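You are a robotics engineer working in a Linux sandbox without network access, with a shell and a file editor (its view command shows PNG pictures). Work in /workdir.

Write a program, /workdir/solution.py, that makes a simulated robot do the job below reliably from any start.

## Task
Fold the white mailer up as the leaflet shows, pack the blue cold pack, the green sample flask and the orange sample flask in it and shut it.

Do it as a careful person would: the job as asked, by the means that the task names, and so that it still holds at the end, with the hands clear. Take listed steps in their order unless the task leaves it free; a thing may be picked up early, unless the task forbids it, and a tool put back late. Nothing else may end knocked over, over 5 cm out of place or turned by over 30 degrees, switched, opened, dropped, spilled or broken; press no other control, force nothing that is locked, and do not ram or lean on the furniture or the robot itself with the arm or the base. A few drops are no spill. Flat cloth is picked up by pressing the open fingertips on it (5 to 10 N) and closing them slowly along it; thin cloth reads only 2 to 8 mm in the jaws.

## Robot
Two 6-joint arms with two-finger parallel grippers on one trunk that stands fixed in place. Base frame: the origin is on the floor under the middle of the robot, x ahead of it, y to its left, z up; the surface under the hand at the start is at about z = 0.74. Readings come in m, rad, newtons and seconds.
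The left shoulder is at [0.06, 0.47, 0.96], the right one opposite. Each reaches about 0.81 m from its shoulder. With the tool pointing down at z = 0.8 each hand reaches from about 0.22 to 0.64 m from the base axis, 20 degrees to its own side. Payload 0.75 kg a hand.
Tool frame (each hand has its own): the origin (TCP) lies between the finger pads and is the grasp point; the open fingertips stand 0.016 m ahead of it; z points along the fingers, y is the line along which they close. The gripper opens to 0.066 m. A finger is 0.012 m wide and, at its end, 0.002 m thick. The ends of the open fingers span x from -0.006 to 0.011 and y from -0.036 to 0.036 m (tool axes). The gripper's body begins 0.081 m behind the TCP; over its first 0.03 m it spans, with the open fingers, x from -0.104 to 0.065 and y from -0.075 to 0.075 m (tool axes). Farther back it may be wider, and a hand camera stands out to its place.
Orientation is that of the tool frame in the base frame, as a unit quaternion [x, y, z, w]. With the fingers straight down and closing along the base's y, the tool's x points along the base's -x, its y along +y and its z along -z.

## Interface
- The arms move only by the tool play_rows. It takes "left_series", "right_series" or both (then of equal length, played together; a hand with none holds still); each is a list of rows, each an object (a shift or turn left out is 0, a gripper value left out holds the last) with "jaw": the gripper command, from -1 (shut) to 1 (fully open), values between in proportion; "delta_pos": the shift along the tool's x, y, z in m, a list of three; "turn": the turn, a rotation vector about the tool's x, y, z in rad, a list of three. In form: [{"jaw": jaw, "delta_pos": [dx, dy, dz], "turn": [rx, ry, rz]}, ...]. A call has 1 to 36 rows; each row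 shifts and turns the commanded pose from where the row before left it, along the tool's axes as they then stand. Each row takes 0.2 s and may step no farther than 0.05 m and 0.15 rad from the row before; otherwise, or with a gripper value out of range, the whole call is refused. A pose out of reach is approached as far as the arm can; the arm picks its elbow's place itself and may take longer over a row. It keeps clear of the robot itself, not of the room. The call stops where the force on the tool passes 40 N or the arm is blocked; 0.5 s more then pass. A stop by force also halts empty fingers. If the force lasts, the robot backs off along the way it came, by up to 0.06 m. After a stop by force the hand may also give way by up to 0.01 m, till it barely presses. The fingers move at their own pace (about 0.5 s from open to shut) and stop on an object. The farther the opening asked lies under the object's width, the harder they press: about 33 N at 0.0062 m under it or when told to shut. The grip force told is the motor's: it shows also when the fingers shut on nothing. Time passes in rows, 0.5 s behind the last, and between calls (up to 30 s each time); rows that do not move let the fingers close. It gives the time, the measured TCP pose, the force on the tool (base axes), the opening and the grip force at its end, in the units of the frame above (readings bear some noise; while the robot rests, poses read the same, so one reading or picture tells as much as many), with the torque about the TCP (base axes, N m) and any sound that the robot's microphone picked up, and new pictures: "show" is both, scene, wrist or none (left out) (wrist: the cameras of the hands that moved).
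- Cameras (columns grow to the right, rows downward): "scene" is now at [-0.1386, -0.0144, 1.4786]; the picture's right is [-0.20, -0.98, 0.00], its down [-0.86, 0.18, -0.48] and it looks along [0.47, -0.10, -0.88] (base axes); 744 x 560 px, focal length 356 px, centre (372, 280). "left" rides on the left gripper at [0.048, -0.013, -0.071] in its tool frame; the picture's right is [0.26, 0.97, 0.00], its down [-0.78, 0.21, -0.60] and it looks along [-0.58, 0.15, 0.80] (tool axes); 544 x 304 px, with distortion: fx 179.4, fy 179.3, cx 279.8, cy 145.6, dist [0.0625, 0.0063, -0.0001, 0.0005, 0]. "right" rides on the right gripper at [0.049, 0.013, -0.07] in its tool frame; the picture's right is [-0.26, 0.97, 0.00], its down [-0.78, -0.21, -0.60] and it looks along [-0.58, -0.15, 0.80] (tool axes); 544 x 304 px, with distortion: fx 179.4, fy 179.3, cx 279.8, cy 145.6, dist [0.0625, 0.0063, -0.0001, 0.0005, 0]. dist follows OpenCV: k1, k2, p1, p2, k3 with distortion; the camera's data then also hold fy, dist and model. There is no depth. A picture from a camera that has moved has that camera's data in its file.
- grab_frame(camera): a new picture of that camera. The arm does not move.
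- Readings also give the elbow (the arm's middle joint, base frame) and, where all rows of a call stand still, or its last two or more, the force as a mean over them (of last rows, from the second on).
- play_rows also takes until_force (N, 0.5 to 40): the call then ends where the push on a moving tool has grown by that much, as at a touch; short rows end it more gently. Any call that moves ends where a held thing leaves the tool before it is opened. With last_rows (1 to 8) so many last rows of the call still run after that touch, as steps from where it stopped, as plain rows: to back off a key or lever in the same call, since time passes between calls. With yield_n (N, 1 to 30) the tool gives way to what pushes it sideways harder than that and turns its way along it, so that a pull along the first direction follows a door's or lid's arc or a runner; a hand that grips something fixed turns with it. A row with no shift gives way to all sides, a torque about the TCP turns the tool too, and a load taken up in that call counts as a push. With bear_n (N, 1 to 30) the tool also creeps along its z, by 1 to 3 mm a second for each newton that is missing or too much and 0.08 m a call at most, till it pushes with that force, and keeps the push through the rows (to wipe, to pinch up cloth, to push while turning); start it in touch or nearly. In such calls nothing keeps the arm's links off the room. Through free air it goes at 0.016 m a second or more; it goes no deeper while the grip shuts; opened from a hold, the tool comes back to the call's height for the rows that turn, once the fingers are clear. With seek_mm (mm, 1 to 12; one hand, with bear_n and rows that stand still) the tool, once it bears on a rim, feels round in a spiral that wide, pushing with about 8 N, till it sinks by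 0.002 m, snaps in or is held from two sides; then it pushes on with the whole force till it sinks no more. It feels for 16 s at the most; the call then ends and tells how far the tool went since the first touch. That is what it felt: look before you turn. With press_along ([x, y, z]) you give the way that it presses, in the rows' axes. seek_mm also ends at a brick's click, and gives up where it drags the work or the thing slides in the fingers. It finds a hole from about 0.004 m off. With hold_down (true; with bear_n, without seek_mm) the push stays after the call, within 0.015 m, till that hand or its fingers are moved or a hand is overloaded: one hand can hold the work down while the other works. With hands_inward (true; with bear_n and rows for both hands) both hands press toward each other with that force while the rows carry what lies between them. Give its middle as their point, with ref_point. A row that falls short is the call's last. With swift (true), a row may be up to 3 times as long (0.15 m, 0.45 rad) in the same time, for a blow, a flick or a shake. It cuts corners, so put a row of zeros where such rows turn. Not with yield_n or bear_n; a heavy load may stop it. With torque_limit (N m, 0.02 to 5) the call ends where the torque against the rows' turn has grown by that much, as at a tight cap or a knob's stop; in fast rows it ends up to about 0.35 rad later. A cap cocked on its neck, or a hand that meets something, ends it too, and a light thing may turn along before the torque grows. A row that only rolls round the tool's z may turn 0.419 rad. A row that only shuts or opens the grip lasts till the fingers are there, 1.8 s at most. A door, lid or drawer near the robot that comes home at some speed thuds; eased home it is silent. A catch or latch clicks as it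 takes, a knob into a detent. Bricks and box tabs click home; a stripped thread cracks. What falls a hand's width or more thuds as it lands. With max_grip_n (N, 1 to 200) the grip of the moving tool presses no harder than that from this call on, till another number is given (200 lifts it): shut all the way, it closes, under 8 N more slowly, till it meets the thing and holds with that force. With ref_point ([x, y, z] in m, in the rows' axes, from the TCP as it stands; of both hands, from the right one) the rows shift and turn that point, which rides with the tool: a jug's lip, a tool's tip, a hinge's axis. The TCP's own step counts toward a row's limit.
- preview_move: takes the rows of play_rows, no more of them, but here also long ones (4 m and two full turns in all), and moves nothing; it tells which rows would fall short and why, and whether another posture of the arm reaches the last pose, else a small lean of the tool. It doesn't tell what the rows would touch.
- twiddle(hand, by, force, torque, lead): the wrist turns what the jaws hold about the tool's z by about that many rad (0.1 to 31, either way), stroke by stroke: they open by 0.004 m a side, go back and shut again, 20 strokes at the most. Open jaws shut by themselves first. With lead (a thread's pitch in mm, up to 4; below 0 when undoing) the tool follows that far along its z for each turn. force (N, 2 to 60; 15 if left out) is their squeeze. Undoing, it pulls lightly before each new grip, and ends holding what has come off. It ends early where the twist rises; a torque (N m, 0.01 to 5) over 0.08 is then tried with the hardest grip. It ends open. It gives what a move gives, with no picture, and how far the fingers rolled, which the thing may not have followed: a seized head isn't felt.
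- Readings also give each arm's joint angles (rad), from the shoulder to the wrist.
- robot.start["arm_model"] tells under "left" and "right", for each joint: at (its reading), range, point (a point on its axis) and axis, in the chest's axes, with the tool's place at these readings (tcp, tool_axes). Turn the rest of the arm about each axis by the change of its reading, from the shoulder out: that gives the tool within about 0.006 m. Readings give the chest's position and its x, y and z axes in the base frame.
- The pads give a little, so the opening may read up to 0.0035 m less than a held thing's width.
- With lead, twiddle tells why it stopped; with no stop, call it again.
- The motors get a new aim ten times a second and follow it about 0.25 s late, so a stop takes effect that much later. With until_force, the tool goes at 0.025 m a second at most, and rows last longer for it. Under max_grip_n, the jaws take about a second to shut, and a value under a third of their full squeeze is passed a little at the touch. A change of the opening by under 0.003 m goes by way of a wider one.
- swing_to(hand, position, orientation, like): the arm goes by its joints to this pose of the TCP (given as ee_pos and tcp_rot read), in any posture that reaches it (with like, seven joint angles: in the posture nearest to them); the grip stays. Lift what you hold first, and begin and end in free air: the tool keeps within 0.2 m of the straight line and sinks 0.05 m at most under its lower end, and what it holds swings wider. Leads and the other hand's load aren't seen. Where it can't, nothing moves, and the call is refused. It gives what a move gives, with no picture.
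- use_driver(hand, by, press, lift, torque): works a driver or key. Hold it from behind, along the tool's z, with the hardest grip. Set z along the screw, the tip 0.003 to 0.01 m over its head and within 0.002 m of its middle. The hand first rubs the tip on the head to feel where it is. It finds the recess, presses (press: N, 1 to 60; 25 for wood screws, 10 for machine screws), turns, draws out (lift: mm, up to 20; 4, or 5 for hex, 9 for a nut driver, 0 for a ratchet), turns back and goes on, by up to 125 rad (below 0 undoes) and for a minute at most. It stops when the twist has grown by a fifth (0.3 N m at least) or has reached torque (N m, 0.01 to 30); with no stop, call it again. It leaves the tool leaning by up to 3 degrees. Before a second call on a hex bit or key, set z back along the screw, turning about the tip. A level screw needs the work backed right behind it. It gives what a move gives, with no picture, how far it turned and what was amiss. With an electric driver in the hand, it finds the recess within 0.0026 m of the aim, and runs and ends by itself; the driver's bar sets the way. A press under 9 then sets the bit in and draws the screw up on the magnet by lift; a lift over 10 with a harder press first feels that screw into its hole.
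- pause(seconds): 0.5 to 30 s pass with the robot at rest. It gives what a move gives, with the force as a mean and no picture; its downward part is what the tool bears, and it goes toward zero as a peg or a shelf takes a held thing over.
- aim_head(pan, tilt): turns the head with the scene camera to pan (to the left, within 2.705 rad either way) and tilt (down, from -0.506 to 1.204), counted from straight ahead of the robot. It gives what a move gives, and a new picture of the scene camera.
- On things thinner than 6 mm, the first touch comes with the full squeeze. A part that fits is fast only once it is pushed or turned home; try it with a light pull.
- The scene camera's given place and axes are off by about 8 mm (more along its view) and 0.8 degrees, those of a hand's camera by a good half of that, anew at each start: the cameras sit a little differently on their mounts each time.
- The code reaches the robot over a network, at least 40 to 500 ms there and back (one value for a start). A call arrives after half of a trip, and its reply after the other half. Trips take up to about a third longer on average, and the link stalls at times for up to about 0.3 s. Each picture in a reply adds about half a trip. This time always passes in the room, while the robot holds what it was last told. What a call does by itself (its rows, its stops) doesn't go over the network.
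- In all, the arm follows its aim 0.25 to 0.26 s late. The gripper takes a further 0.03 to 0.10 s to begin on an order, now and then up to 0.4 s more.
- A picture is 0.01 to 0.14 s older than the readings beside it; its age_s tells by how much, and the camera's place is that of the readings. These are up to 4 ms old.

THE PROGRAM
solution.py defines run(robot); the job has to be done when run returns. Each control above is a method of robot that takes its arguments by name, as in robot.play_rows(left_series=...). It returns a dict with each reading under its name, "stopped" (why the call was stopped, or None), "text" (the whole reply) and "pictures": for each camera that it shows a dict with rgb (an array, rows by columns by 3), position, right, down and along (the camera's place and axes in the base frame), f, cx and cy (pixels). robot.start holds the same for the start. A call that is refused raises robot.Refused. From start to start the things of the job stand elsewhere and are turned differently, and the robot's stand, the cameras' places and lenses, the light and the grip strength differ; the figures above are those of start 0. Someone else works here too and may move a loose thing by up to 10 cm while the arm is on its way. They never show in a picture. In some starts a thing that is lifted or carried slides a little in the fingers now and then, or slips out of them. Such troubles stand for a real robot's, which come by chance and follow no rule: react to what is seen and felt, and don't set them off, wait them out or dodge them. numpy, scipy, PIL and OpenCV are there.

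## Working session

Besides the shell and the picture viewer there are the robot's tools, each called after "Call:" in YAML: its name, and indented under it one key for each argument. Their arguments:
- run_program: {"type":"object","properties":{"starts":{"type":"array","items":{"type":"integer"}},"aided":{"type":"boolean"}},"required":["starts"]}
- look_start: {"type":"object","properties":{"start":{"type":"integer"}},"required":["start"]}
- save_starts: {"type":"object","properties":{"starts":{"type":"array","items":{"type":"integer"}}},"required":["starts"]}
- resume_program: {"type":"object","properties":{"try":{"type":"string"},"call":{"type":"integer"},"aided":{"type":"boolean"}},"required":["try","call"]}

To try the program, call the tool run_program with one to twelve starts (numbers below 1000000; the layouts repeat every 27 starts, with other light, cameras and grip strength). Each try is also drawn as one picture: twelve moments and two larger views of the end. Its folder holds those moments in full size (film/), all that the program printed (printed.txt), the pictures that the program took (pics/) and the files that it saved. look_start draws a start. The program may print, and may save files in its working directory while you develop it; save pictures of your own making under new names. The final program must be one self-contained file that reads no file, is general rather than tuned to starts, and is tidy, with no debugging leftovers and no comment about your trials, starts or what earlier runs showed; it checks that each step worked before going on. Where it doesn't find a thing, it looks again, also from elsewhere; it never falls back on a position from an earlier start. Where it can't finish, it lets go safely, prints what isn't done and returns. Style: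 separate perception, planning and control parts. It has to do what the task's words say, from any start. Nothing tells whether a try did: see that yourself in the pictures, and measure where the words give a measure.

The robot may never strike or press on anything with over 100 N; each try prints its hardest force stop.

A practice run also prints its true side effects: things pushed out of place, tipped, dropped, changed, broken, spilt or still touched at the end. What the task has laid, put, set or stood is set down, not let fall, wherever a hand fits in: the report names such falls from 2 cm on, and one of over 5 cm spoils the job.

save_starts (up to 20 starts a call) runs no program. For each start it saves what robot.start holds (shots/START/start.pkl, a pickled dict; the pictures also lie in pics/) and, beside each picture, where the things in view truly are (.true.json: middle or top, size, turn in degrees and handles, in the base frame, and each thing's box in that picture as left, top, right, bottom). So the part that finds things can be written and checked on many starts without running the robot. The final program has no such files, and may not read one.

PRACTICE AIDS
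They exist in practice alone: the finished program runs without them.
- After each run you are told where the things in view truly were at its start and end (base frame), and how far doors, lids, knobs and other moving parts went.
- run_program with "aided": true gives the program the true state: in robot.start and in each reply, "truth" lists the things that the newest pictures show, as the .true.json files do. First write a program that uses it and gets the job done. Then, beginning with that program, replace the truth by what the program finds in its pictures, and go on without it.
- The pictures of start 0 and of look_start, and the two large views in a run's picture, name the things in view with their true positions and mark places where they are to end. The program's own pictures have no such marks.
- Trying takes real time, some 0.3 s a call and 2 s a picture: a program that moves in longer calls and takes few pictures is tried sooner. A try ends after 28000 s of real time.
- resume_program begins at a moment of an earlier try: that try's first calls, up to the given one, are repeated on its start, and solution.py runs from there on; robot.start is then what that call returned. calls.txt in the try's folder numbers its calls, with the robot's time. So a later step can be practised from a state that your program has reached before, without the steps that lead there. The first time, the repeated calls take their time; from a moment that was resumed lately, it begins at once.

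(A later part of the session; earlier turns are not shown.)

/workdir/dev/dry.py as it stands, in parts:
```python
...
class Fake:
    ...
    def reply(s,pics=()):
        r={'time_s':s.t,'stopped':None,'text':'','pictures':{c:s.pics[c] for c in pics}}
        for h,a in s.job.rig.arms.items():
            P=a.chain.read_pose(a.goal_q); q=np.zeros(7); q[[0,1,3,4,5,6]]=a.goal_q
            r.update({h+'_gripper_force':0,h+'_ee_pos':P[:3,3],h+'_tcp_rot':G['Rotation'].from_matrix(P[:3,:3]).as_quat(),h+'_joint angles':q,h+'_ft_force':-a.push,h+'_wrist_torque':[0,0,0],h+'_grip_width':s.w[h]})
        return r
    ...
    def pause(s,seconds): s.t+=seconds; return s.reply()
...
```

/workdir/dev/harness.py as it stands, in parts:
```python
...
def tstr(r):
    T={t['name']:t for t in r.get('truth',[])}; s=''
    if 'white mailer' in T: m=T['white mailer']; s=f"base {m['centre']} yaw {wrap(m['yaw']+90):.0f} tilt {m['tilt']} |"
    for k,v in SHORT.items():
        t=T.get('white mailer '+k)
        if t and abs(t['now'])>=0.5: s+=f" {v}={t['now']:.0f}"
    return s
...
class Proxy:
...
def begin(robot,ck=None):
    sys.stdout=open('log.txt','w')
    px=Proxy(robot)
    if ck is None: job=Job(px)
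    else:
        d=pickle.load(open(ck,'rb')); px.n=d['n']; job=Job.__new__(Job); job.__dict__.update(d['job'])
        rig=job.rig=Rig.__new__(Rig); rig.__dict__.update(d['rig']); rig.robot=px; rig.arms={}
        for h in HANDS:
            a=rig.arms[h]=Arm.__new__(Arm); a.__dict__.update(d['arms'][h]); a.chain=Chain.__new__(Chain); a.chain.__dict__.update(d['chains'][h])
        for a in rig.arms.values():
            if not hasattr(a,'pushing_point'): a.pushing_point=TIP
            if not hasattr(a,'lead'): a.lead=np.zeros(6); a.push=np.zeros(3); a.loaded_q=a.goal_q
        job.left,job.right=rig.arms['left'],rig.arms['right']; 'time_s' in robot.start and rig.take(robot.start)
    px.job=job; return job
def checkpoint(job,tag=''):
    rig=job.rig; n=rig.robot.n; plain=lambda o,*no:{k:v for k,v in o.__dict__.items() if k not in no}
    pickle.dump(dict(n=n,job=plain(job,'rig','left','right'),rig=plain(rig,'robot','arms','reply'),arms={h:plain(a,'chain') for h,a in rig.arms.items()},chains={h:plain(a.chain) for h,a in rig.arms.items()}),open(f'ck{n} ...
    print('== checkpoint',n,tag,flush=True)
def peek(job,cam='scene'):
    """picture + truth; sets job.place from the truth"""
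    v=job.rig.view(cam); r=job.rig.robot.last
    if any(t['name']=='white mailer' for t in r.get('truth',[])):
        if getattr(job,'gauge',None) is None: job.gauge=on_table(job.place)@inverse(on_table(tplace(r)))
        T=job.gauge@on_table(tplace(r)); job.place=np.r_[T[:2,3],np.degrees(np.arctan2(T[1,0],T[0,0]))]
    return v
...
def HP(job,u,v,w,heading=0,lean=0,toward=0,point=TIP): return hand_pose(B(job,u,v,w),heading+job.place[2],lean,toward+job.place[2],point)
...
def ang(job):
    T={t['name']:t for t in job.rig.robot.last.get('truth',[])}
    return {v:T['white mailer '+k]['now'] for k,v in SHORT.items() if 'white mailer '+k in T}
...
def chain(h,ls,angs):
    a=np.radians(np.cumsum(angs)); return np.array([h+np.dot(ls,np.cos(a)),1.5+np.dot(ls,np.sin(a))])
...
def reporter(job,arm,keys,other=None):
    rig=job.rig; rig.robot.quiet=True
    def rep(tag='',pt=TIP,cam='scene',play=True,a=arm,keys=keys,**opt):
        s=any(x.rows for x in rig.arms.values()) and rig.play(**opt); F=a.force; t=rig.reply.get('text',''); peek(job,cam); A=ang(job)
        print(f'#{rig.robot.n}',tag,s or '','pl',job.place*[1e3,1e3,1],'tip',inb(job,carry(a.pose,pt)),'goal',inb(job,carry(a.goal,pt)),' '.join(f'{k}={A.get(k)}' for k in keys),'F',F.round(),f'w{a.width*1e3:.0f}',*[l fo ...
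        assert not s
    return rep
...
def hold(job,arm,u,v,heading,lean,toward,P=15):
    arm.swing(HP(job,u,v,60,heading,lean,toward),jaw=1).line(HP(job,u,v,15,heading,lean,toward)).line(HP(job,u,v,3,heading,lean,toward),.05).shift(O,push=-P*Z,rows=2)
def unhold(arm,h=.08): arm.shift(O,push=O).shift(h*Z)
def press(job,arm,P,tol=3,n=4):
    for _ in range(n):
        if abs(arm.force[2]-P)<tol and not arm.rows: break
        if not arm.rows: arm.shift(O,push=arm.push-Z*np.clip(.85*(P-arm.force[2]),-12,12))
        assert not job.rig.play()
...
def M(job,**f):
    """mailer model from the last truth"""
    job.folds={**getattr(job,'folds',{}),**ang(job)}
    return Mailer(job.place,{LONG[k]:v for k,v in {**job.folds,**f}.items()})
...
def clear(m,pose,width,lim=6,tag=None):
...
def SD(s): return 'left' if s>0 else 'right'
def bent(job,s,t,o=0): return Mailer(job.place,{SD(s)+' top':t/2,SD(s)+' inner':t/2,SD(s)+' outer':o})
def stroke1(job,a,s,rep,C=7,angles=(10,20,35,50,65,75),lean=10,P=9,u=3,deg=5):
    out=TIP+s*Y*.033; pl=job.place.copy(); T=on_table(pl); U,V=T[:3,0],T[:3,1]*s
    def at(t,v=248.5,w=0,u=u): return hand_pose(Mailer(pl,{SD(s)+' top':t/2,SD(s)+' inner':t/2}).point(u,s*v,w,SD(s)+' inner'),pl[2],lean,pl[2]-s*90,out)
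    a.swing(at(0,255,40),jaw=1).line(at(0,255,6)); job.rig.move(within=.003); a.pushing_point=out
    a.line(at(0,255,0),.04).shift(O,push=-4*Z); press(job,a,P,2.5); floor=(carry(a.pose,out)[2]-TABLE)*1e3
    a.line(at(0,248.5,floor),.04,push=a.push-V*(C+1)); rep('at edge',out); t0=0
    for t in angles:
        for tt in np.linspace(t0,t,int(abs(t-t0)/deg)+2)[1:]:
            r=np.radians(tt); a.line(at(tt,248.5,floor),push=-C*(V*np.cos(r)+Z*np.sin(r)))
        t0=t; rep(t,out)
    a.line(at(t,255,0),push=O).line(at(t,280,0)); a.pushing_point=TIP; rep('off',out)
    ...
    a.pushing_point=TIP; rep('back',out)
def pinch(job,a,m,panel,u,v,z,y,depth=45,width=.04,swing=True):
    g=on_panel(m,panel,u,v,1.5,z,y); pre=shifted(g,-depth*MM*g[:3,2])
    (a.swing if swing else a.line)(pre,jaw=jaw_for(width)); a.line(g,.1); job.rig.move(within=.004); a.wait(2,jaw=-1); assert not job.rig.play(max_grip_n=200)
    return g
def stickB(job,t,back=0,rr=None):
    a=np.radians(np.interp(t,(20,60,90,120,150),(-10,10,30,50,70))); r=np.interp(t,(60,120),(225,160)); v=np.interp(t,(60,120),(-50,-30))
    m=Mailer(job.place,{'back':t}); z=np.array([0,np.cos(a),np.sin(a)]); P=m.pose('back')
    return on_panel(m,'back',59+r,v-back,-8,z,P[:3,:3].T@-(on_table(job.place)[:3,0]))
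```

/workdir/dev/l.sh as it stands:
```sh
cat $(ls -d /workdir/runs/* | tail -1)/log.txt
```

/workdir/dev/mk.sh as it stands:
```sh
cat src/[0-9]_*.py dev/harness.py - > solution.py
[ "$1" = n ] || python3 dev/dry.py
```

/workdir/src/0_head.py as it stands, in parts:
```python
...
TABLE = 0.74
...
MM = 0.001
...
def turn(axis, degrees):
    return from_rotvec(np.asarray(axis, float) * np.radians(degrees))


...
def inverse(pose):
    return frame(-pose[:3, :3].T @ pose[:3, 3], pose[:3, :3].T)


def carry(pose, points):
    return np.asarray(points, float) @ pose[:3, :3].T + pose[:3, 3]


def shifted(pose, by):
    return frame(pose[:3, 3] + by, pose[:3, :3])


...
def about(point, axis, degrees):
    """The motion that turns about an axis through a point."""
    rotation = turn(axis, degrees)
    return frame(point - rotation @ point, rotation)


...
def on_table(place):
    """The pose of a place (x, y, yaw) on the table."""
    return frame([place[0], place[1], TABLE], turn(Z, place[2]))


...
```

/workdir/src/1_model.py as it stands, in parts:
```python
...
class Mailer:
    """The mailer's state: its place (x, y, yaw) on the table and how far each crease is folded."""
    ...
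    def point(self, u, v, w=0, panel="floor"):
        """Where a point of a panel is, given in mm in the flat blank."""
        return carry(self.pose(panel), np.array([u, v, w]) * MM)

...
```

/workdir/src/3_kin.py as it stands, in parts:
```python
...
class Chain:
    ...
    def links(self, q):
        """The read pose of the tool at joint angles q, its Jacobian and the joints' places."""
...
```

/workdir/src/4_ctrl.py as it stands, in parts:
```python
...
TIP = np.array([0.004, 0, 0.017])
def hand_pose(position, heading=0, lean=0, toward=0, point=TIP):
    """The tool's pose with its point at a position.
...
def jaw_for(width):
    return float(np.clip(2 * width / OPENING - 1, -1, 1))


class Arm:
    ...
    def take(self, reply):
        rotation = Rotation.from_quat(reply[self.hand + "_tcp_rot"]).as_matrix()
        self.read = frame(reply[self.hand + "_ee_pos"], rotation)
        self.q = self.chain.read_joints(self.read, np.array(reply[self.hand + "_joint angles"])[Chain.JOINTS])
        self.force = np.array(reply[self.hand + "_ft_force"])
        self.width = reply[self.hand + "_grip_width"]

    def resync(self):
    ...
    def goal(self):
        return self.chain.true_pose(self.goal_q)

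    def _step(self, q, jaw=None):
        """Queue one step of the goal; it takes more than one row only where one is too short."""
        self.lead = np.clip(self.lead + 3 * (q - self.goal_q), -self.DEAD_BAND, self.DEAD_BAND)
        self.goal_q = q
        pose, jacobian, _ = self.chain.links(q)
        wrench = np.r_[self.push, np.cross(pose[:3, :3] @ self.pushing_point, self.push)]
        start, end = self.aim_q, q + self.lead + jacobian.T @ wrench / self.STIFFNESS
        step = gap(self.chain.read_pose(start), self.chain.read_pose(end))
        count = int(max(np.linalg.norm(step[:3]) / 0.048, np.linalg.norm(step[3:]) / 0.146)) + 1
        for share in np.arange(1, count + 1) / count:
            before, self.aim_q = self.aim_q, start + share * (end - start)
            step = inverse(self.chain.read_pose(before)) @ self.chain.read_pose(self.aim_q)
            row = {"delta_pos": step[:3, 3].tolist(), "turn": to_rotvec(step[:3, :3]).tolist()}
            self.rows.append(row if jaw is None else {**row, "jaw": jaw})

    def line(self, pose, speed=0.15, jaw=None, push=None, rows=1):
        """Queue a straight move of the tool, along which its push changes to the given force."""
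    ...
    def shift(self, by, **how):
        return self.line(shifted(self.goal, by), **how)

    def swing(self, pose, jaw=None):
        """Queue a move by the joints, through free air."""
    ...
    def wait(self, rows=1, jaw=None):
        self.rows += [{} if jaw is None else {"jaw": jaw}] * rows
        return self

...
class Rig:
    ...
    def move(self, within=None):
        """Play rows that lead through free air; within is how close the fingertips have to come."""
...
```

Call:
resume_program:
  try: "014_start13"
  call: 25
  aided: true

```text
start 13: the program crashed; ended at 85 s after 26 calls; force stops 1, the hardest at 40 N; side effects: sample box left inner is still touched; picture: runs/050_start13/film.png
truly, at the start (base frame, m): white mailer middle [0.295, -0.243, 0.741], turned -92.0 degrees; blue cold pack middle [0.355, 0.093, 0.748], turned 11.0 degrees; white mailer inside top [0.299, -0.243, 0.743], turned -92.0 degrees; green sample flask middle [0.508, -0.024, 0.749], turned -65.0 degrees; orange sample flask middle [0.545, -0.453, 0.749], turned -124.0 degrees; white mailer right back ear middle [0.386, -0.362, 0.741], turned to 0.0 degrees (shut 90.0, open 0.0); white mailer right lid wing middle [0.482, -0.359, 0.741], turned to 0.0 degrees (shut 90.0, open 0.0); white mailer left inner wall middle [0.303, -0.031, 0.741], turned to 0.0 degrees (shut 90.0, open 0.0); white mailer left wall top middle [0.301, -0.071, 0.741], turned to 0.0 degrees (shut 90.0, open 0.0); white mailer left outer wall middle [0.3, -0.112, 0.741], turned to -0.0 degrees (shut 90.0, open 0.0); white mailer right wall top middle [0.289, -0.414, 0.741], turned to 0.0 degrees (shut 90.0, open 0.0); white mailer right outer wall middle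 [0.291, -0.374, 0.741], turned to -0.0 degrees (shut 90.0, open 0.0); white mailer right inner wall middle [0.288, -0.455, 0.741], turned to 0.0 degrees (shut 90.0, open 0.0); white mailer back wall middle [0.392, -0.246, 0.741], turned to -0.0 degrees (shut 90.0, open 0.0); white mailer lid middle [0.487, -0.249, 0.741], turned to -0.0 degrees (shut 90.0, open 0.0); white mailer left front ear middle [0.204, -0.123, 0.741], turned to -0.0 degrees (shut 90.0, open 0.0)
truly, at the end (base frame, m): white mailer middle [0.294, -0.243, 0.741], turned -92.0 degrees; blue cold pack middle [0.355, 0.093, 0.748], turned 11.0 degrees; white mailer inside top [0.298, -0.243, 0.743], turned -92.0 degrees; green sample flask middle [0.508, -0.024, 0.749], turned -65.0 degrees; orange sample flask middle [0.545, -0.453, 0.749], turned -124.0 degrees; white mailer left inner wall middle [0.302, -0.031, 0.742], turned to 2.2 degrees (shut 90.0, open 0.0); white mailer left wall top middle [0.3, -0.072, 0.742], turned to -1.6 degrees (shut 90.0, open 0.0); white mailer left outer wall middle [0.299, -0.112, 0.742], turned to 0.1 degrees (shut 90.0, open 0.0); white mailer back wall middle [0.391, -0.247, 0.741], turned to 0.0 degrees (shut 90.0, open 0.0); white mailer front wall middle [0.198, -0.24, 0.742], turned to 0.3 degrees (shut 90.0, open 0.0); white mailer right outer wall middle [0.289, -0.374, 0.742], turned to 0.2 degrees (shut 90.0, open 0.0); white mailer right back ear middle [0.385, -0.363, 0.742], turned to 0.0 degrees (shut 90.0, open 0.0); white mailer left back ear middle [0.393, -0.13, 0.742], turned to 0.0 degrees (shut 90.0, open 0.0); white mailer right front ear middle [0.195, -0.356, 0.742], turned to 0.0 degrees (shut 90.0, open 0.0); white mailer left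 front ear middle [0.203, -0.124, 0.742], turned to 0.0 degrees (shut 90.0, open 0.0); white mailer right wall top middle [0.288, -0.415, 0.742], turned to -0.0 degrees (shut 90.0, open 0.0)
truly, parts that move: white mailer right back ear turns from 90 (shut) to 0 (open) degrees: 0 at the start, 0 to 0 on the way, 0 at the end; white mailer right lid wing turns from 90 (shut) to 0 (open) degrees: 0 at the start, 0 to 0 on the way, 0 at the end; white mailer left inner wall turns from 90 (shut) to 0 (open) degrees: 0 at the start, 0 to 15.4 on the way, 2.2 at the end; white mailer left wall top turns from 90 (shut) to 0 (open) degrees: 0 at the start, -1.7 to 13.1 on the way, -1.6 at the end; white mailer left outer wall turns from 90 (shut) to 0 (open) degrees: -0 at the start, -0 to 1.5 on the way, 0.1 at the end; white mailer right wall top turns from 90 (shut) to 0 (open) degrees: 0 at the start, 0 to 0 on the way, -0 at the end; white mailer right outer wall turns from 90 (shut) to 0 (open) degrees: -0 at the start, -0 to 0.2 on the way, 0.2 at the end; white mailer right inner wall turns from 90 (shut) to 0 (open) degrees: 0 at the start, 0 to 0 on the way, 0 at the end
Traceback (most recent call last):
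  File "solution.py", line 908, in run
    stroke1(job,L,1,rep,C); A=ang(job); t=A.get('Lt',6)+A.get('Li',6)+2*A.get('Lo',0)
    ~~~~~~~^^^^^^^^^^^^^^^
  File "solution.py", line 879, in stroke1
    a.line(at(0,248.5,floor),.04,push=a.push-V*(C+1)); rep('at edge',out); t0=0
                                                       ~~~^^^^^^^^^^^^^^^
  File "solution.py", line 790, in rep
    assert not s
           ^^^^^
AssertionError
```

```bash
cd /workdir; sh dev/l.sh | cut -c1-250
```

```text
#26 t0 grab scene base [0.295, -0.243, 0.741] yaw -2 tilt 0 | 
#29 held  pl [ 300.6 -240.3   -1.8] tip [  2.2 -23.8   1.4] goal [  0.1 -21.    3. ] Lo=0.0 Lt=-0.0 Li=None F [ 1. -8. 23.] w65
#33 at edge  pl [ 300.4 -239.9   -2.1] tip [ -3.3 245.7  -0.4] goal [  1.7 248.1  -0.9] Lo=0.0 Lt=-0.0 Li=-0.0 F [-6. 31. 13.] w66
#35 10  pl [ 300.4 -240.3   -2. ] tip [ -3.1 246.    3.1] goal [  2.2 247.8  12.5] Lo=1.5 Lt=-0.0 Li=-0.0 F [ 4.  9. -6.] w66
#37 20  pl [ 300.2 -240.3   -2. ] tip [ -3.1 244.6  15.3] goal [  2.4 244.8  25.6] Lo=-0.0 Lt=6.0 Li=6.3 F [ 1. 11. -6.] w66
#39 35  pl [ 300.2 -240.3   -2. ] tip [ -3.2 237.5  35.2] goal [  2.5 236.3  43.8] Lo=-0.0 Lt=13.1 Li=15.4 F [-2. 16.  1.] w66
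#41 50  pl [ 300.  -240.3   -2. ] tip [-17.9 209.7  53.1] goal [  2.7 223.4  59.2] Lo=0.2 Lt=-1.7 Li=2.1 F [-6. 14.  0.] w66
#43 65  pl [ 299.8 -240.3   -2. ] tip [ -9.3 202.3  61.7] goal [  3.  207.2  70.9] Lo=0.2 Lt=-1.7 Li=2.1 F [-7. 16.  1.] w66
#45 75  pl [ 299.8 -240.1   -2. ] tip [ -4.  193.7  65. ] goal [  3.1 194.7  76.1] Lo=0.2 Lt=-1.7 Li=2.1 F [-8. 16. -0.] w66
#47 off  pl [ 299.8 -240.1   -2. ] tip [  3.7 203.4 101.4] goal [  3.1 202.  106.8] Lo=0.2 Lt=-1.7 Li=2.1 F [  9. -18.  -2.] w66
#51 at edge stopped in row 2 (right hand): the force on the tool passed its limit at 40 N (the readings are from after the stop); the commanded pose is now the measured one pl [ 299.6 -241.3   -1.8] tip [ -0.9 246.1  -0.5] goal [ -0.9 246.1  -0.5] Lo
```

```bash
cd /workdir; python3 - <<'E'
s=open('src/4_ctrl.py').read()
s=s.replace('''        self.force = np.array(reply[self.hand + "_ft_force"])
''','''        self.force = np.array(reply[self.hand + "_ft_force"])
        self.torque = np.array(reply[self.hand + "_wrist_torque"])
''')
s=s.replace('''    def _step(self, q, jaw=None):''','''    def felt(self):
        """The force on the pushing point, with each joint trusted by how little friction it has."""
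        pose, jacobian, _ = self.chain.links(self.q)
        lever = np.cross(jacobian[3:].T, pose[:3, :3] @ self.pushing_point)
        doubt = self.DEAD_BAND * self.STIFFNESS + 0.03
        torques = jacobian.T @ np.r_[self.force, self.torque]
        return np.linalg.lstsq((jacobian[:3].T + lever) / doubt[:, None], torques / doubt, rcond=None)[0]

    def _step(self, q, jaw=None):''')
open('src/4_ctrl.py','w').write(s)
s=open('dev/harness.py').read()
s=s.replace("'F',F.round(),f'w{a.width*1e3:.0f}'","'F',F.round(),'felt',a.felt(),f'w{a.width*1e3:.0f}'")
s=s.replace("            if not hasattr(a,'pushing_point'): a.pushing_point=TIP\n","            if not hasattr(a,'pushing_point'): a.pushing_point=TIP\n            if not hasattr(a,'torque'): a.torque=O\n")
s+='''
def edge_h(job,s):
    A=ang(job); k=SD(s)[0].upper(); m=Mailer(job.place,{SD(s)+' outer':A.get(k+'o',0),SD(s)+' top':A.get(k+'t',0),SD(s)+' inner':A.get(k+'i',0)})
    return (m.point(0,s*248.5,0,SD(s)+' inner')[2]-TABLE)*1e3
def flick(job,a,s,C,angles,rep,lean=10,P=9,deg=4,u=0,first=True):
    rig=job.rig; out=TIP+s*Y*.033; D=-s*on_table(job.place)[:3,1]; place=job.place.copy()
    def at(t,r=155.5,w=0):
        p=Mailer(place,{SD(s)+' outer':t}).point(u,s*(93+r),w,SD(s)+' outer')
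        return hand_pose(p,place[2],lean,place[2]-s*90,out)
    if first: a.swing(at(0,162,40),jaw=1)
    a.line(at(0,162,6)); rig.move(within=.003); a.pushing_point=out
    a.line(at(0,162,0),.04).shift(O,push=-4*Z); press(job,a,P,2.5); floor=carry(a.pose,out)[2]-TABLE
    a.line(at(0,155.5,floor*1e3),.04,push=a.push+D*(C+2)); rep('at edge',out); t0=0
    for t in angles:
        for tt in np.linspace(t0,t,int(abs(t-t0)/deg)+2)[1:]:
            a.line(at(tt,155.5,floor*1e3),push=turn(np.cross(D,Z),-tt)@D*C)
        t0=t; rep(t,out); print('      depth',edge_h(job,s)-(carry(a.pose,out)[2]-TABLE-floor)*1e3)
    a.line(at(t,158,floor*1e3),push=O,rows=3).line(at(t,166,floor*1e3),.05); rep('off',out); print('      gap',edge_h(job,s))
'''
open('dev/harness.py','w').write(s)
E
cp tmp/r.py tmp/r_long.py
sh dev/mk.sh <<'E'
def run(robot):
    job=begin(robot,'/workdir/runs/014_start13/ck25.pkl'); rig=job.rig; L,R=job.left,job.right
    peek(job); rep=reporter(job,L,('Lo','Lt','Li'))
    hold(job,R,0,-20,90,0,0); press(job,R,17); rep('held',a=R)
    flick(job,L,1,5,(8,2),rep); rep('holder',a=R)
    flick(job,L,1,5,(12,2),rep,first=False); rep('holder',a=R)
    flick(job,L,1,4,(10,20,30,45,55,30,15),rep,first=False,lean=25); rep('holder',a=R)
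    checkpoint(job)
E
```

```text
dry ok, sim s 37
```

Call:
resume_program:
  try: "014_start13"
  call: 25
  aided: true

```text
start 13: the program ran to its end; ended at 101 s after 47 calls; force stops 0; side effects: sample box is still touched; picture: runs/051_start13/film.png
truly, at the start (base frame, m): white mailer middle [0.295, -0.243, 0.741], turned -92.0 degrees; blue cold pack middle [0.355, 0.093, 0.748], turned 11.0 degrees; white mailer inside top [0.299, -0.243, 0.743], turned -92.0 degrees; green sample flask middle [0.508, -0.024, 0.749], turned -65.0 degrees; orange sample flask middle [0.545, -0.453, 0.749], turned -124.0 degrees; white mailer right back ear middle [0.386, -0.362, 0.741], turned to 0.0 degrees (shut 90.0, open 0.0); white mailer right lid wing middle [0.482, -0.359, 0.741], turned to 0.0 degrees (shut 90.0, open 0.0); white mailer left inner wall middle [0.303, -0.031, 0.741], turned to 0.0 degrees (shut 90.0, open 0.0); white mailer left wall top middle [0.301, -0.071, 0.741], turned to 0.0 degrees (shut 90.0, open 0.0); white mailer left outer wall middle [0.3, -0.112, 0.741], turned to -0.0 degrees (shut 90.0, open 0.0); white mailer right wall top middle [0.289, -0.414, 0.741], turned to 0.0 degrees (shut 90.0, open 0.0); white mailer right outer wall middle [0.291, -0.374, 0.741], turned to -0.0 degrees (shut 90.0, open 0.0); white mailer right inner wall middle [0.288, -0.455, 0.741], turned to 0.0 degrees (shut 90.0, open 0.0); white mailer back wall middle [0.392, -0.246, 0.741], turned to -0.0 degrees (shut 90.0, open 0.0); white mailer lid middle [0.487, -0.249, 0.741], turned to -0.0 degrees (shut 90.0, open 0.0); white mailer left front ear middle [0.204, -0.123, 0.741], turned to -0.0 degrees (shut 90.0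, open 0.0)
truly, at the end (base frame, m): white mailer middle [0.295, -0.245, 0.741], turned -92.0 degrees; blue cold pack middle [0.355, 0.093, 0.748], turned 11.0 degrees; white mailer inside top [0.299, -0.245, 0.743], turned -92.0 degrees; green sample flask middle [0.508, -0.024, 0.749], turned -65.0 degrees; orange sample flask middle [0.545, -0.453, 0.749], turned -124.0 degrees; white mailer left inner wall middle [0.301, -0.04, 0.782], turned to 1.3 degrees (shut 90.0, open 0.0); white mailer left wall top middle [0.3, -0.077, 0.767], turned to 1.3 degrees (shut 90.0, open 0.0); white mailer back wall middle [0.391, -0.248, 0.742], turned to 0.0 degrees (shut 90.0, open 0.0); white mailer front wall middle [0.198, -0.242, 0.742], turned to 0.2 degrees (shut 90.0, open 0.0); white mailer right outer wall middle [0.29, -0.376, 0.742], turned to 0.2 degrees (shut 90.0, open 0.0); white mailer left outer wall middle [0.299, -0.116, 0.754], turned to 19.0 degrees (shut 90.0, open 0.0); white mailer right back ear middle [0.386, -0.364, 0.742], turned to 0.0 degrees (shut 90.0, open 0.0); white mailer right front ear middle [0.196, -0.358, 0.742], turned to 0.0 degrees (shut 90.0, open 0.0); white mailer right wall top middle [0.289, -0.417, 0.742], turned to -0.0 degrees (shut 90.0, open 0.0); white mailer left back ear middle [0.393, -0.131, 0.742], turned to 0.0 degrees (shut 90.0, open 0.0); white mailer left front ear middle [0.203, -0.125, 0.742], turned to 0.0 degrees (shut 90.0, open 0.0)
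truly, parts that move: white mailer right back ear turns from 90 (shut) to 0 (open) degrees: 0 at the start, 0 to 0 on the way, 0 at the end; white mailer right lid wing turns from 90 (shut) to 0 (open) degrees: 0 at the start, 0 to 0 on the way, 0 at the end; white mailer left inner wall turns from 90 (shut) to 0 (open) degrees: 0 at the start, -0.1 to 8.8 on the way, 1.3 at the end; white mailer left wall top turns from 90 (shut) to 0 (open) degrees: 0 at the start, -0.1 to 9.1 on the way, 1.3 at the end; white mailer left outer wall turns from 90 (shut) to 0 (open) degrees: -0 at the start, -0 to 45.6 on the way, 19 at the end; white mailer right wall top turns from 90 (shut) to 0 (open) degrees: 0 at the start, 0 to 0 on the way, -0 at the end; white mailer right outer wall turns from 90 (shut) to 0 (open) degrees: -0 at the start, -0 to 0.4 on the way, 0.2 at the end; white mailer right inner wall turns from 90 (shut) to 0 (open) degrees: 0 at the start, 0 to 0 on the way, 0 at the end
```

```bash
cd /workdir; sh dev/l.sh | cut -c1-250
```

```text
#26 t0 grab scene base [0.295, -0.243, 0.741] yaw -2 tilt 0 | 
#28 held  pl [ 300.6 -241.1   -1.8] tip [  2.5 -23.3   1.4] goal [  0.  -20.2   3. ] Lo=0.0 Lt=-0.0 Li=None F [ 2.  0. 16.] felt [-0.5  0.5 13.8] w66
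#32 at edge  pl [ 300.6 -242.3   -1.8] tip [ -5.  245.6  -0.7] goal [ -0.1 249.7  -0.9] Lo=0.1 Lt=-0.1 Li=-0.1 F [-6. 26. 12.] felt [-4.2 24.4  6.5] w66
#34 8  pl [ 300.6 -242.5   -1.8] tip [ -5.2 245.   13.4] goal [ -0.  248.7  20.8] Lo=2.0 Lt=3.4 Li=3.3 F [ 1.  7. -6.] felt [ 1.4  7.1 -6.9] w66
      depth 0.08063097043076084
#36 2  pl [ 300.6 -242.5   -1.8] tip [ -5.3 245.5   3.9] goal [ -0.  249.9   4.5] Lo=-0.0 Lt=1.6 Li=1.7 F [2. 7. 5.] felt [0.9 7.6 6.6] w66
      depth -0.36205308788372914
#38 off  pl [ 300.6 -242.5   -1.8] tip [ -0.4 260.8   1. ] goal [ -0.  260.4   4.9] Lo=0.0 Lt=1.0 Li=1.1 F [  6. -13.  -5.] felt [  5.  -10.4  -2.1] w66
      gap 2.8164868443248947
#39 holder  pl [ 300.6 -242.5   -1.8] tip [  2.2 -23.1   1.3] goal [ -0.  -18.8   3. ] Lo=0.0 Lt=1.0 Li=1.1 F [ 1. -1. 18.] felt [-0.  -0.6 17.3] w66
#44 at edge  pl [ 300.6 -242.5   -1.8] tip [ -2.6 245.2  -0.7] goal [ -0.  248.5  -0.8] Lo=0.0 Lt=1.0 Li=1.0 F [-5. 24. 14.] felt [-2.6 22.   6.2] w66
#46 12  pl [ 300.6 -242.5   -1.8] tip [ -2.7 241.1  26.7] goal [ -0.  245.6  31.6] Lo=2.6 Lt=9.1 Li=8.8 F [ 3.  6. -4.] felt [ 3.3  5.6 -3.6] w66
      depth 3.1366753927913855
#48 2  pl [ 300.6 -242.9   -1.9] tip [ -3.5 245.2   4.5] goal [ -0.6 248.9   4.6] Lo=-0.0 Lt=2.7 Li=2.9 F [3. 6. 5.] felt [2.  6.9 5.8] w66
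      depth 2.215771222293772
#50 off  pl [ 300.6 -243.1   -1.8] tip [ -1.  259.8   1.9] goal [ -0.  259.6   5. ] Lo=0.0 Lt=1.2 Li=1.2 F [  6. -12.  -4.] felt [  4.5 -10.   -1.2] w66
      gap 3.2257732431314468
#51 holder  pl [ 300.6 -243.1   -1.8] tip [  2.1 -22.6   1.3] goal [ -0.  -18.2   3. ] Lo=0.0 Lt=1.2 Li=1.2 F [ 1. -0. 18.] felt [ 0.1 -0.4 18.1] w66
#55 at edge  pl [ 300.4 -243.3   -1.6] tip [ -4.3 244.8   0.2] goal [  1.1 248.7   0. ] Lo=0.0 Lt=1.1 Li=1.2 F [-4. 18.  9.] felt [-2.7 15.6  3. ] w66
#57 10  pl [ 300.4 -243.3   -1.6] tip [ -4.2 242.3  24.4] goal [  1.1 246.6  27. ] Lo=4.7 Lt=5.9 Li=5.5 F [ 1.  4. -7.] felt [ 1.4  4.3 -6.4] w66
      depth 3.524722887327414
#59 20  pl [ 300.4 -243.3   -1.6] tip [ -7.3 234.   50.4] goal [  1.1 239.8  53.3] Lo=13.1 Lt=8.2 Li=7.5 F [ 1.  3. -6.] felt [ 1.1  2.5 -6.2] w66
      depth 4.718949242668025
#61 30  pl [ 300.2 -243.3   -1.6] tip [ -7.8 222.9  73.7] goal [  1.2 228.6  78. ] Lo=22.0 Lt=9.1 Li=8.3 F [ 1.  2. -6.] felt [ 1.3  2.3 -4.9] w66
      depth 5.066388777762441
#63 45  pl [ 300.2 -243.3   -1.6] tip [ -8.3 200.2 107.1] goal [  1.1 204.2 110.4] Lo=36.7 Lt=8.9 Li=8.1 F [-7. 12. -1.] felt [-5.6  9.8 -4.1] w66
      depth 2.6298108379452287
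#65 55  pl [ 300.2 -243.3   -1.6] tip [ -7.5 182.1 122. ] goal [  1.1 183.6 128. ] Lo=45.6 Lt=8.9 Li=8.1 F [-6. 14. -1.] felt [-5.  10.8 -2.4] w66
      depth 3.3214718409597737
#67 30  pl [ 300.2 -243.3   -1.6] tip [-10.5 220.2  76.3] goal [  1.2 228.6  78. ] Lo=28.7 Lt=3.9 Li=3.7 F [  6. -11.  -4.] felt [ 4.6 -8.4 -0.8] w66
      depth 7.34871257552949
#69 15  pl [ 300.2 -243.3   -1.6] tip [-11.3 230.9  44.8] goal [  1.3 243.8  40.3] Lo=19.6 Lt=1.4 Li=1.4 F [ 1. -2.  5.] felt [ 0.4 -1.3  6.9] w66
      depth 11.019184035698238
#71 off  pl [ 300.2 -243.3   -1.6] tip [ -0.5 253.2  41. ] goal [  1.3 253.9  43. ] Lo=19.0 Lt=1.3 Li=1.3 F [  6. -10.  -4.] felt [ 4.3 -7.5  2.1] w66
      gap 54.008651038791044
#72 holder  pl [ 300.2 -243.3   -1.6] tip [  2.1 -22.6   1.4] goal [  0.3 -18.    3. ] Lo=19.0 Lt=1.3 Li=1.3 F [ 1. -2. 19.] felt [ 0.1 -2.2 18.3] w66
== checkpoint 72 
```

```bash
cd /workdir; python3 - <<'E'
s=open('src/4_ctrl.py').read()
a=s.index('    def felt(self):'); b=s.index('    def _step(self')
s=s[:a]+s[b:]
s=s.replace('''        self.torque = np.array(reply[self.hand + "_wrist_torque"])\n''','')
open('src/4_ctrl.py','w').write(s)
s=open('dev/harness.py').read()
s=s.replace("'felt',a.felt(),","")
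a=s.index('def stroke1'); b=s.index('def pinch')
s=s[:a]+'''def stroke(job,a,s,rep,C=4,top=125,lean=25,P=8,u=0,deep=14):
    out=TIP+s*Y*.033; pl=job.place.copy(); T=on_table(pl); V=T[:3,1]*s; rig=job.rig
    def at(t,v=248.5,w=0,d=0):
        g=hand_pose(Mailer(pl,{SD(s)+' top':t/2,SD(s)+' inner':t/2}).point(u,s*v,w,SD(s)+' inner'),pl[2],lean,pl[2]-s*90,out); return shifted(g,g[:3,2]*d*MM)
    a.line(at(0,257,6)); rig.move(within=.003); a.pushing_point=out
    a.line(at(0,257,0),.04).shift(O,push=-4*Z); press(job,a,P,2.5); floor=(carry(a.pose,out)[2]-TABLE)*1e3
    a.line(at(0,248.5,floor),.04,push=a.push-V*(C+2)); rep('at edge',out); t0=0
    for t in (20,40,60,90,top):
        for tt in np.linspace(t0,t,int(abs(t-t0)/7)+2)[1:]:
            r=np.radians(tt); a.line(at(tt,248.5,floor,np.interp(tt,(25,60),(0,deep))),push=-np.interp(tt,(45,80),(C,2))*(V*np.cos(min(r,.3))+Z*np.sin(min(r,.3))))
        t0=t; rep(t,out); print('      depth',edge_h(job,s)-(carry(a.pose,out)[2]-TABLE-floor)*1e3)
    for tt in np.linspace(top,35,8)[1:]: a.line(at(tt,248.5,0,deep),push=O)
    a.pushing_point=TIP; rep('back',out)
'''+s[b:]
open('dev/harness.py','w').write(s)
s=open('tmp/r_long.py').read()
a=s.index('def run')
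open('tmp/r.py','w').write('''def run(robot):
    job=begin(robot,'/workdir/runs/014_start13/ck25.pkl'); rig=job.rig; L,R=job.left,job.right; DRY='DRY' in globals()
    peek(job); rep=reporter(job,L,('Lo','Lt','Li'))
    hold(job,R,0,-20,90,0,0); press(job,R,17); rep('held',a=R)
    flick(job,L,1,5,(8,2),rep)
    stroke(job,L,1,rep); A=ang(job); t=A.get('Lt',26)+A.get('Li',26)
    L.shift(.05*Z); unhold(R); rep('free')
    checkpoint(job)
    g=pinch(job,L,bent(job,1,max(t,50)),'left inner',0,222,(0,-1,0),-Z,swing=False); rep('pinched')
    rel=inverse(on_table(job.place))@g; goal=np.array([.30,-.225,0]); T=on_table(goal)
    L.shift(.01*Z).line(shifted(T@rel,.01*Z)).line(T@rel); rep('moved'); print(tstr(rig.robot.last))
    L.line(T@about(np.array([-.134,0,0]),Y,-16)@rel,.08); rep('presented'); print(tstr(rig.robot.last),[t['centre'] for t in rig.robot.last.get('truth',[]) if 'flap' in t['name']])
    job.place=goal; rep=reporter(job,R,('B','lid','flap','Lo'))
    R.swing(shifted(stickB(job,15,70),.03*Z),jaw=-1).line(stickB(job,15,60)).line(stickB(job,15)); rig.move()
    L.line(T@about(np.array([-.134,0,0]),Y,-8)@rel,.08).wait(2,jaw=jaw_for(.04)); L.shift(-.05*L.goal[:3,2]); rep('laid'); print(tstr(rig.robot.last))
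    job.place=goal; L.swing(HP(job,0,150,100,90,28,-90),jaw=1).line(HP(job,0,150,40,90,30,-90)).line(HP(job,0,150,3,90,30,-90),.08).shift(O,push=-15*Z); press(job,L,18); rep('held',a=L); t0=15; print(tstr(rig.robot.last))
    for t in (35,55,72,90,110,130,145,155):
        for tt in np.linspace(t0,t,5)[1:]: R.line(stickB(job,tt))
        t0=t; rep(t); clear(M(job,B=t-4),L.goal,.066,tag=t)
    for t in np.linspace(155,70,10): R.line(stickB(job,t))
    rep('rest')
    for t in np.linspace(70,155,10): R.line(stickB(job,t))
    rep('again'); rig.robot.pause(seconds=10)
    for t in np.linspace(155,70,10): R.line(stickB(job,t))
    rep('rest after dwell')
    checkpoint(job)
''')
E
sh dev/mk.sh < tmp/r.py; grep clear tmp/dry/log.txt
```

```text
dry ok, sim s 81
   clear 35 f+/table 1; f+/left outer -1; f-/table 1; f-/left outer -1
   clear 55 f+/table 1; f+/left outer -1; f-/table 1; f-/left outer -1
   clear 72 f+/table 1; f+/left outer -1; f-/table 1; f-/left outer -1
   clear 90 f+/table 1; f+/left outer -1; f-/table 1; f-/left outer -1
   clear 110 f+/table 1; f+/left outer -1; f-/table 1; f-/left outer -1; cube/left wing 3
   clear 130 f+/table 1; f+/left outer -1; f-/table 1; f-/left back ear 5; f-/left outer -1; cube/left wing -1
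   clear 145 f+/table 1; f+/left outer -1; f-/table 1; f-/left back ear 4; f-/left outer -1
   clear 155 f+/table 1; f+/left outer -1; f-/table 1; f-/left back ear 3; f-/left outer -1
```

Call:
resume_program:
  try: "014_start13"
  call: 25
  aided: true

```text
start 13: the program crashed; ended at 88 s after 30 calls; force stops 1, the hardest at 40 N; side effects: sample box is still touched; sample box left inner is still touched; picture: runs/052_start13/film.png
truly, at the start (base frame, m): white mailer middle [0.295, -0.243, 0.741], turned -92.0 degrees; blue cold pack middle [0.355, 0.093, 0.748], turned 11.0 degrees; white mailer inside top [0.299, -0.243, 0.743], turned -92.0 degrees; green sample flask middle [0.508, -0.024, 0.749], turned -65.0 degrees; orange sample flask middle [0.545, -0.453, 0.749], turned -124.0 degrees; white mailer right back ear middle [0.386, -0.362, 0.741], turned to 0.0 degrees (shut 90.0, open 0.0); white mailer right lid wing middle [0.482, -0.359, 0.741], turned to 0.0 degrees (shut 90.0, open 0.0); white mailer left inner wall middle [0.303, -0.031, 0.741], turned to 0.0 degrees (shut 90.0, open 0.0); white mailer left wall top middle [0.301, -0.071, 0.741], turned to 0.0 degrees (shut 90.0, open 0.0); white mailer left outer wall middle [0.3, -0.112, 0.741], turned to -0.0 degrees (shut 90.0, open 0.0); white mailer right wall top middle [0.289, -0.414, 0.741], turned to 0.0 degrees (shut 90.0, open 0.0); white mailer right outer wall middle [0.291, -0.374, 0.741], turned to -0.0 degrees (shut 90.0, open 0.0); white mailer right inner wall middle [0.288, -0.455, 0.741], turned to 0.0 degrees (shut 90.0, open 0.0); white mailer back wall middle [0.392, -0.246, 0.741], turned to -0.0 degrees (shut 90.0, open 0.0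); white mailer lid middle [0.487, -0.249, 0.741], turned to -0.0 degrees (shut 90.0, open 0.0); white mailer left front ear middle [0.204, -0.123, 0.741], turned to -0.0 degrees (shut 90.0, open 0.0)
truly, at the end (base frame, m): white mailer middle [0.3, -0.257, 0.741], turned -93.0 degrees; blue cold pack middle [0.355, 0.093, 0.748], turned 11.0 degrees; white mailer inside top [0.304, -0.257, 0.743], turned -93.0 degrees; green sample flask middle [0.508, -0.024, 0.749], turned -65.0 degrees; orange sample flask middle [0.545, -0.453, 0.749], turned -124.0 degrees; white mailer left inner wall middle [0.31, -0.085, 0.828], turned to 5.1 degrees (shut 90.0, open 0.0); white mailer left wall top middle [0.309, -0.104, 0.793], turned to 16.1 degrees (shut 90.0, open 0.0); white mailer left outer wall middle [0.307, -0.135, 0.766], turned to 40.0 degrees (shut 90.0, open 0.0); white mailer back wall middle [0.397, -0.263, 0.741], turned to 0.0 degrees (shut 90.0, open 0.0); white mailer front wall middle [0.204, -0.251, 0.742], turned to 0.2 degrees (shut 90.0, open 0.0); white mailer right outer wall middle [0.293, -0.388, 0.742], turned to 0.1 degrees (shut 90.0, open 0.0); white mailer left back ear middle [0.402, -0.146, 0.742], turned to 0.0 degrees (shut 90.0, open 0.0); white mailer left front ear middle [0.212, -0.135, 0.742], turned to 0.0 degrees (shut 90.0, open 0.0); white mailer right back ear middle [0.388, -0.379, 0.742], turned to 0.0 degrees (shut 90.0, open 0.0); white mailer right front ear middle [0.198, -0.368, 0.742], turned to 0.0 degrees (shut 90.0, open 0.0); white mailer right wall top middle [0.29, -0.429, 0.742], turned to 0.0 degrees (shut 90.0, open 0.0)
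truly, parts that move: white mailer right back ear turns from 90 (shut) to 0 (open) degrees: 0 at the start, 0 to 0 on the way, 0 at the end; white mailer right lid wing turns from 90 (shut) to 0 (open) degrees: 0 at the start, 0 to 0 on the way, 0 at the end; white mailer left inner wall turns from 90 (shut) to 0 (open) degrees: 0 at the start, 0 to 12.6 on the way, 5.1 at the end; white mailer left wall top turns from 90 (shut) to 0 (open) degrees: 0 at the start, 0 to 27.9 on the way, 16.1 at the end; white mailer left outer wall turns from 90 (shut) to 0 (open) degrees: -0 at the start, -0 to 40 on the way, 40 at the end; white mailer right wall top turns from 90 (shut) to 0 (open) degrees: 0 at the start, 0 to 0 on the way, 0 at the end; white mailer right outer wall turns from 90 (shut) to 0 (open) degrees: -0 at the start, -0 to 0.2 on the way, 0.1 at the end; white mailer right inner wall turns from 90 (shut) to 0 (open) degrees: 0 at the start, 0 to 0 on the way, 0 at the end
Traceback (most recent call last):
  File "solution.py", line 919, in run
    stroke(job,L,1,rep); A=ang(job); t=A.get('Lt',26)+A.get('Li',26)
    ~~~~~~^^^^^^^^^^^^^
  File "solution.py", line 885, in stroke
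    t0=t; rep(t,out); print('      depth',edge_h(job,s)-(carry(a.pose,out)[2]-TABLE-floor)*1e3)
          ~~~^^^^^^^
  File "solution.py", line 791, in rep
    assert not s
           ^^^^^
AssertionError
```

```bash
cd /workdir; sh dev/l.sh | cut -c1-250
```

```text
#26 t0 grab scene base [0.295, -0.243, 0.741] yaw -2 tilt 0 | 
#28 held  pl [ 300.6 -241.1   -1.8] tip [  2.5 -23.4   1.5] goal [  0.  -20.2   3. ] Lo=0.0 Lt=-0.0 Li=None F [ 2.  0. 16.] w66
#34 at edge  pl [ 300.6 -241.3   -1.8] tip [ -1.9 245.8  -0.6] goal [ -0.  248.7  -1. ] Lo=0.0 Lt=-0.0 Li=-0.0 F [-6. 25. 12.] w66
#36 8  pl [ 300.6 -241.3   -1.8] tip [ -2.6 244.5  14.9] goal [ -0.  247.5  20.7] Lo=2.1 Lt=3.9 Li=3.7 F [ 3.  7. -5.] w66
      depth -0.004380034759776663
#38 2  pl [ 300.6 -241.5   -1.8] tip [ -2.7 245.6   3.9] goal [ -0.  248.9   4.5] Lo=-0.0 Lt=1.7 Li=1.9 F [-1. 11.  5.] w66
      depth -0.060124403037931096
#40 off  pl [ 300.6 -241.5   -1.8] tip [  1.4 260.3   1.6] goal [ -0.  259.4   4.8] Lo=0.0 Lt=1.2 Li=1.2 F [ 4. -9. -4.] w66
      gap 3.2257732431314468
#45 at edge  pl [ 300.4 -242.3   -1.6] tip [ -9.1 245.2   0.3] goal [  1.1 249.3   0. ] Lo=0.0 Lt=1.0 Li=1.0 F [-6. 20.  8.] w66
#47 20  pl [ 300.2 -242.3   -1.6] tip [ -7.7 241.7  24. ] goal [  1.3 245.3  26.5] Lo=4.7 Lt=6.4 Li=6.0 F [-1.  6. -5.] w66
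      depth 15.78376705379081
#49 40  pl [ 300.2 -242.3   -1.6] tip [ -9.  222.7  45.4] goal [  1.2 230.1  44.6] Lo=14.8 Lt=10.7 Li=9.9 F [-5. 11.  1.] w66
      depth 30.217838791979375
#51 60  pl [ 300.2 -242.3   -1.6] tip [ -8.2 200.   57.6] goal [  1.1 207.   55.2] Lo=13.7 Lt=27.5 Li=12.6 F [-5. 12.  1.] w66
      depth 35.27722729633353
#53 90  pl [ 300.  -242.3   -1.6] tip [ -2.5 167.7  69.5] goal [  1.2 169.3  67.3] Lo=34.5 Lt=22.9 Li=9.0 F [-6. 16.  1.] w66
      depth 57.71848901477061
#55 125 stopped in row 6 (left hand): the force on the tool passed its limit at 40 N (the readings are from after the stop) (hand on the other arm); the commanded pose is now the measured one pl [ 305.8 -255.1   -3.3] tip [ -2.  160.8  61.5] goal [ -
```

```bash
cd /workdir; python3 - <<'E'
s=open('dev/harness.py').read()
a=s.index('def stroke('); b=s.index('def pinch')
s=s[:a]+'''def scoop(job,a,s,rep,P=8,t=42,r=48):
    out=TIP+s*Y*.033; pl=job.place.copy(); T=on_table(pl); V=T[:3,1]*s; rig=job.rig
    at=lambda v,w,lean: hand_pose(carry(T,np.array([0,s*v,w])*MM),pl[2],lean,pl[2]-s*90,out)
    g=hand_pose(Mailer(pl,{SD(s)+' top':t/2,SD(s)+' inner':t/2}).point(0,s*(175+r),1.5,SD(s)+' inner'),pl[2],90-t,pl[2]-s*90)
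    a.line(at(257,6,28)); rig.move(within=.003); a.pushing_point=out
    a.line(at(257,0,28),.04).shift(O,push=-4*Z); press(job,a,P,2.5); floor=(carry(a.pose,out)[2]-TABLE)*1e3
    a.line(at(246,floor,28),.04,push=a.push-V*3); rep('at edge',out)
    a.line(at(243,12,36),.04,push=-V*2); rep('up',out)
    a.line(g,.04,push=-V*1); rep('in',out); a.pushing_point=TIP
    a.wait(1,jaw=0).wait(1,jaw=-1).shift(O,push=O); rep('shut',max_grip_n=200)
    return g
'''+s[b:]
open('dev/harness.py','w').write(s)
s=open('tmp/r.py').read()
a=s.index('    stroke(job'); b=s.index('    rel=inverse')
s=s[:a]+'''    g=scoop(job,L,1,rep); unhold(R); rep('free',cam='left'); peek(job); g=L.pose
    checkpoint(job)
'''+s[b:]
s=s.replace("HP(job,0,150,100,90,28,-90),jaw=1).line(HP(job,0,150,40,90,30,-90)).line(HP(job,0,150,3,90,30,-90)","HP(job,0,158,100,90,34,-90),jaw=1).line(HP(job,0,158,40,90,36,-90)).line(HP(job,0,158,3,90,36,-90)")
open('tmp/r.py','w').write(s)
E
sh dev/mk.sh < tmp/r.py; grep clear tmp/dry/log.txt
```

```text
dry ok, sim s 73
   clear 35 f+/table 0; f+/left outer -1; f+/left top 1; f+/left inner 5; f-/table 0; f-/left outer -1; f-/left top 1; f-/left inner 5; mount/table 17
   clear 55 f+/table 0; f+/left outer -1; f+/left top 1; f+/left inner 5; f-/table 0; f-/left outer -1; f-/left top 1; f-/left inner 5; mount/table 17
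   clear 72 f+/table 0; f+/left outer -1; f+/left top 1; f+/left inner 5; f-/table 0; f-/left outer -1; f-/left top 1; f-/left inner 5; mount/table 17
   clear 90 f+/table 0; f+/left outer -1; f+/left top 1; f+/left inner 5; f-/table 0; f-/left outer -1; f-/left top 1; f-/left inner 5; mount/table 17
   clear 110 f+/table 0; f+/left outer -1; f+/left top 1; f+/left inner 5; f-/table 0; f-/left outer -1; f-/left top 1; f-/left inner 5; mount/table 17
   clear 130 f+/table 0; f+/left outer -1; f+/left top 1; f+/left inner 5; f-/table 0; f-/left outer -1; f-/left top 1; f-/left inner 5; mount/table 17
   clear 145 f+/table 0; f+/left outer -1; f+/left top 1; f+/left inner 5; f-/table 0; f-/left outer -1; f-/left top 1; f-/left inner 5; mount/table 17
   clear 155 f+/table 0; f+/left outer -1; f+/left top 1; f+/left inner 5; f-/table 0; f-/left outer -1; f-/left top 1; f-/left inner 5; mount/table 17
```

Call:
resume_program:
  try: "014_start13"
  call: 25
  aided: true

```text
start 13: the program ran to its end; ended at 142 s after 60 calls; force stops 0; side effects: sample box left side is still touched; picture: runs/053_start13/film.png
truly, at the start (base frame, m): white mailer middle [0.295, -0.243, 0.741], turned -92.0 degrees; blue cold pack middle [0.355, 0.093, 0.748], turned 11.0 degrees; white mailer inside top [0.299, -0.243, 0.743], turned -92.0 degrees; green sample flask middle [0.508, -0.024, 0.749], turned -65.0 degrees; orange sample flask middle [0.545, -0.453, 0.749], turned -124.0 degrees; white mailer right back ear middle [0.386, -0.362, 0.741], turned to 0.0 degrees (shut 90.0, open 0.0); white mailer right lid wing middle [0.482, -0.359, 0.741], turned to 0.0 degrees (shut 90.0, open 0.0); white mailer left inner wall middle [0.303,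 -0.031, 0.741], turned to 0.0 degrees (shut 90.0, open 0.0); white mailer left wall top middle [0.301, -0.071, 0.741], turned to 0.0 degrees (shut 90.0, open 0.0); white mailer left outer wall middle [0.3, -0.112, 0.741], turned to -0.0 degrees (shut 90.0, open 0.0); white mailer right wall top middle [0.289, -0.414, 0.741], turned to 0.0 degrees (shut 90.0, open 0.0); white mailer right outer wall middle [0.291, -0.374, 0.741], turned to -0.0 degrees (shut 90.0, open 0.0); white mailer right inner wall middle [0.288, -0.455, 0.741], turned to 0.0 degrees (shut 90.0, open 0.0); white mailer back wall middle [0.392, -0.246, 0.741], turned to -0.0 degrees (shut 90.0, open 0.0); white mailer lid middle [0.487, -0.249, 0.741], turned to -0.0 degrees (shut 90.0, open 0.0); white mailer left front ear middle [0.204, -0.123, 0.741], turned to -0.0 degrees (shut 90.0, open 0.0)
truly, at the end (base frame, m): white mailer middle [0.292, -0.221, 0.742], turned -90.0 degrees; blue cold pack middle [0.355, 0.093, 0.748], turned 11.0 degrees; white mailer inside top [0.296, -0.221, 0.743], turned -90.0 degrees; green sample flask middle [0.508, -0.024, 0.749], turned -65.0 degrees; orange sample flask middle [0.541, -0.386, 0.749], turned -124.0 degrees; white mailer left wall top middle [0.291, -0.05, 0.741], turned to 1.8 degrees (shut 90.0, open 0.0); white mailer left outer wall middle [0.291, -0.09, 0.741], turned to -0.1 degrees (shut 90.0, open 0.0); white mailer left inner wall middle [0.291, -0.01, 0.746], turned to 5.8 degrees (shut 90.0, open 0.0); white mailer left back ear middle [0.356, -0.105, 0.777], turned to -1.2 degrees (shut 90.0, open 0.0); white mailer tuck flap middle [0.36, -0.221, 0.965], turned to -1.1 degrees (shut 90.0, open 0.0); white mailer left front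 ear middle [0.196, -0.106, 0.742], turned to 1.3 degrees (shut 90.0, open 0.0); white mailer right lid wing middle [0.361, -0.331, 0.873], turned to 0.8 degrees (shut 90.0, open 0.0); white mailer lid middle [0.361, -0.221, 0.873], turned to 8.5 degrees (shut 90.0, open 0.0); white mailer left lid wing middle [0.36, -0.111, 0.873], turned to 0.1 degrees (shut 90.0, open 0.0); white mailer back wall middle [0.356, -0.221, 0.779], turned to 82.0 degrees (shut 90.0, open 0.0); white mailer right back ear middle [0.357, -0.338, 0.777], turned to -1.2 degrees (shut 90.0, open 0.0)
truly, parts that move: white mailer right back ear turns from 90 (shut) to 0 (open) degrees: 0 at the start, -1.2 to 0.5 on the way, -1.2 at the end; white mailer right lid wing turns from 90 (shut) to 0 (open) degrees: 0 at the start, 0 to 0.9 on the way, 0.8 at the end; white mailer left inner wall turns from 90 (shut) to 0 (open) degrees: 0 at the start, -0.1 to 18.3 on the way, 5.8 at the end; white mailer left wall top turns from 90 (shut) to 0 (open) degrees: 0 at the start, -0.1 to 13.9 on the way, 1.8 at the end; white mailer left outer wall turns from 90 (shut) to 0 (open) degrees: -0 at the start, -0.4 to 9.8 on the way, -0.1 at the end; white mailer right wall top turns from 90 (shut) to 0 (open) degrees: 0 at the start, 0 to 0.1 on the way, 0.1 at the end; white mailer right outer wall turns from 90 (shut) to 0 (open) degrees: -0 at the start, -0.2 to 1.1 on the way, -0.2 at the end; white mailer right inner wall turns from 90 (shut) to 0 (open) degrees: 0 at the start, 0 to 0 on the way, 0 at the end
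```

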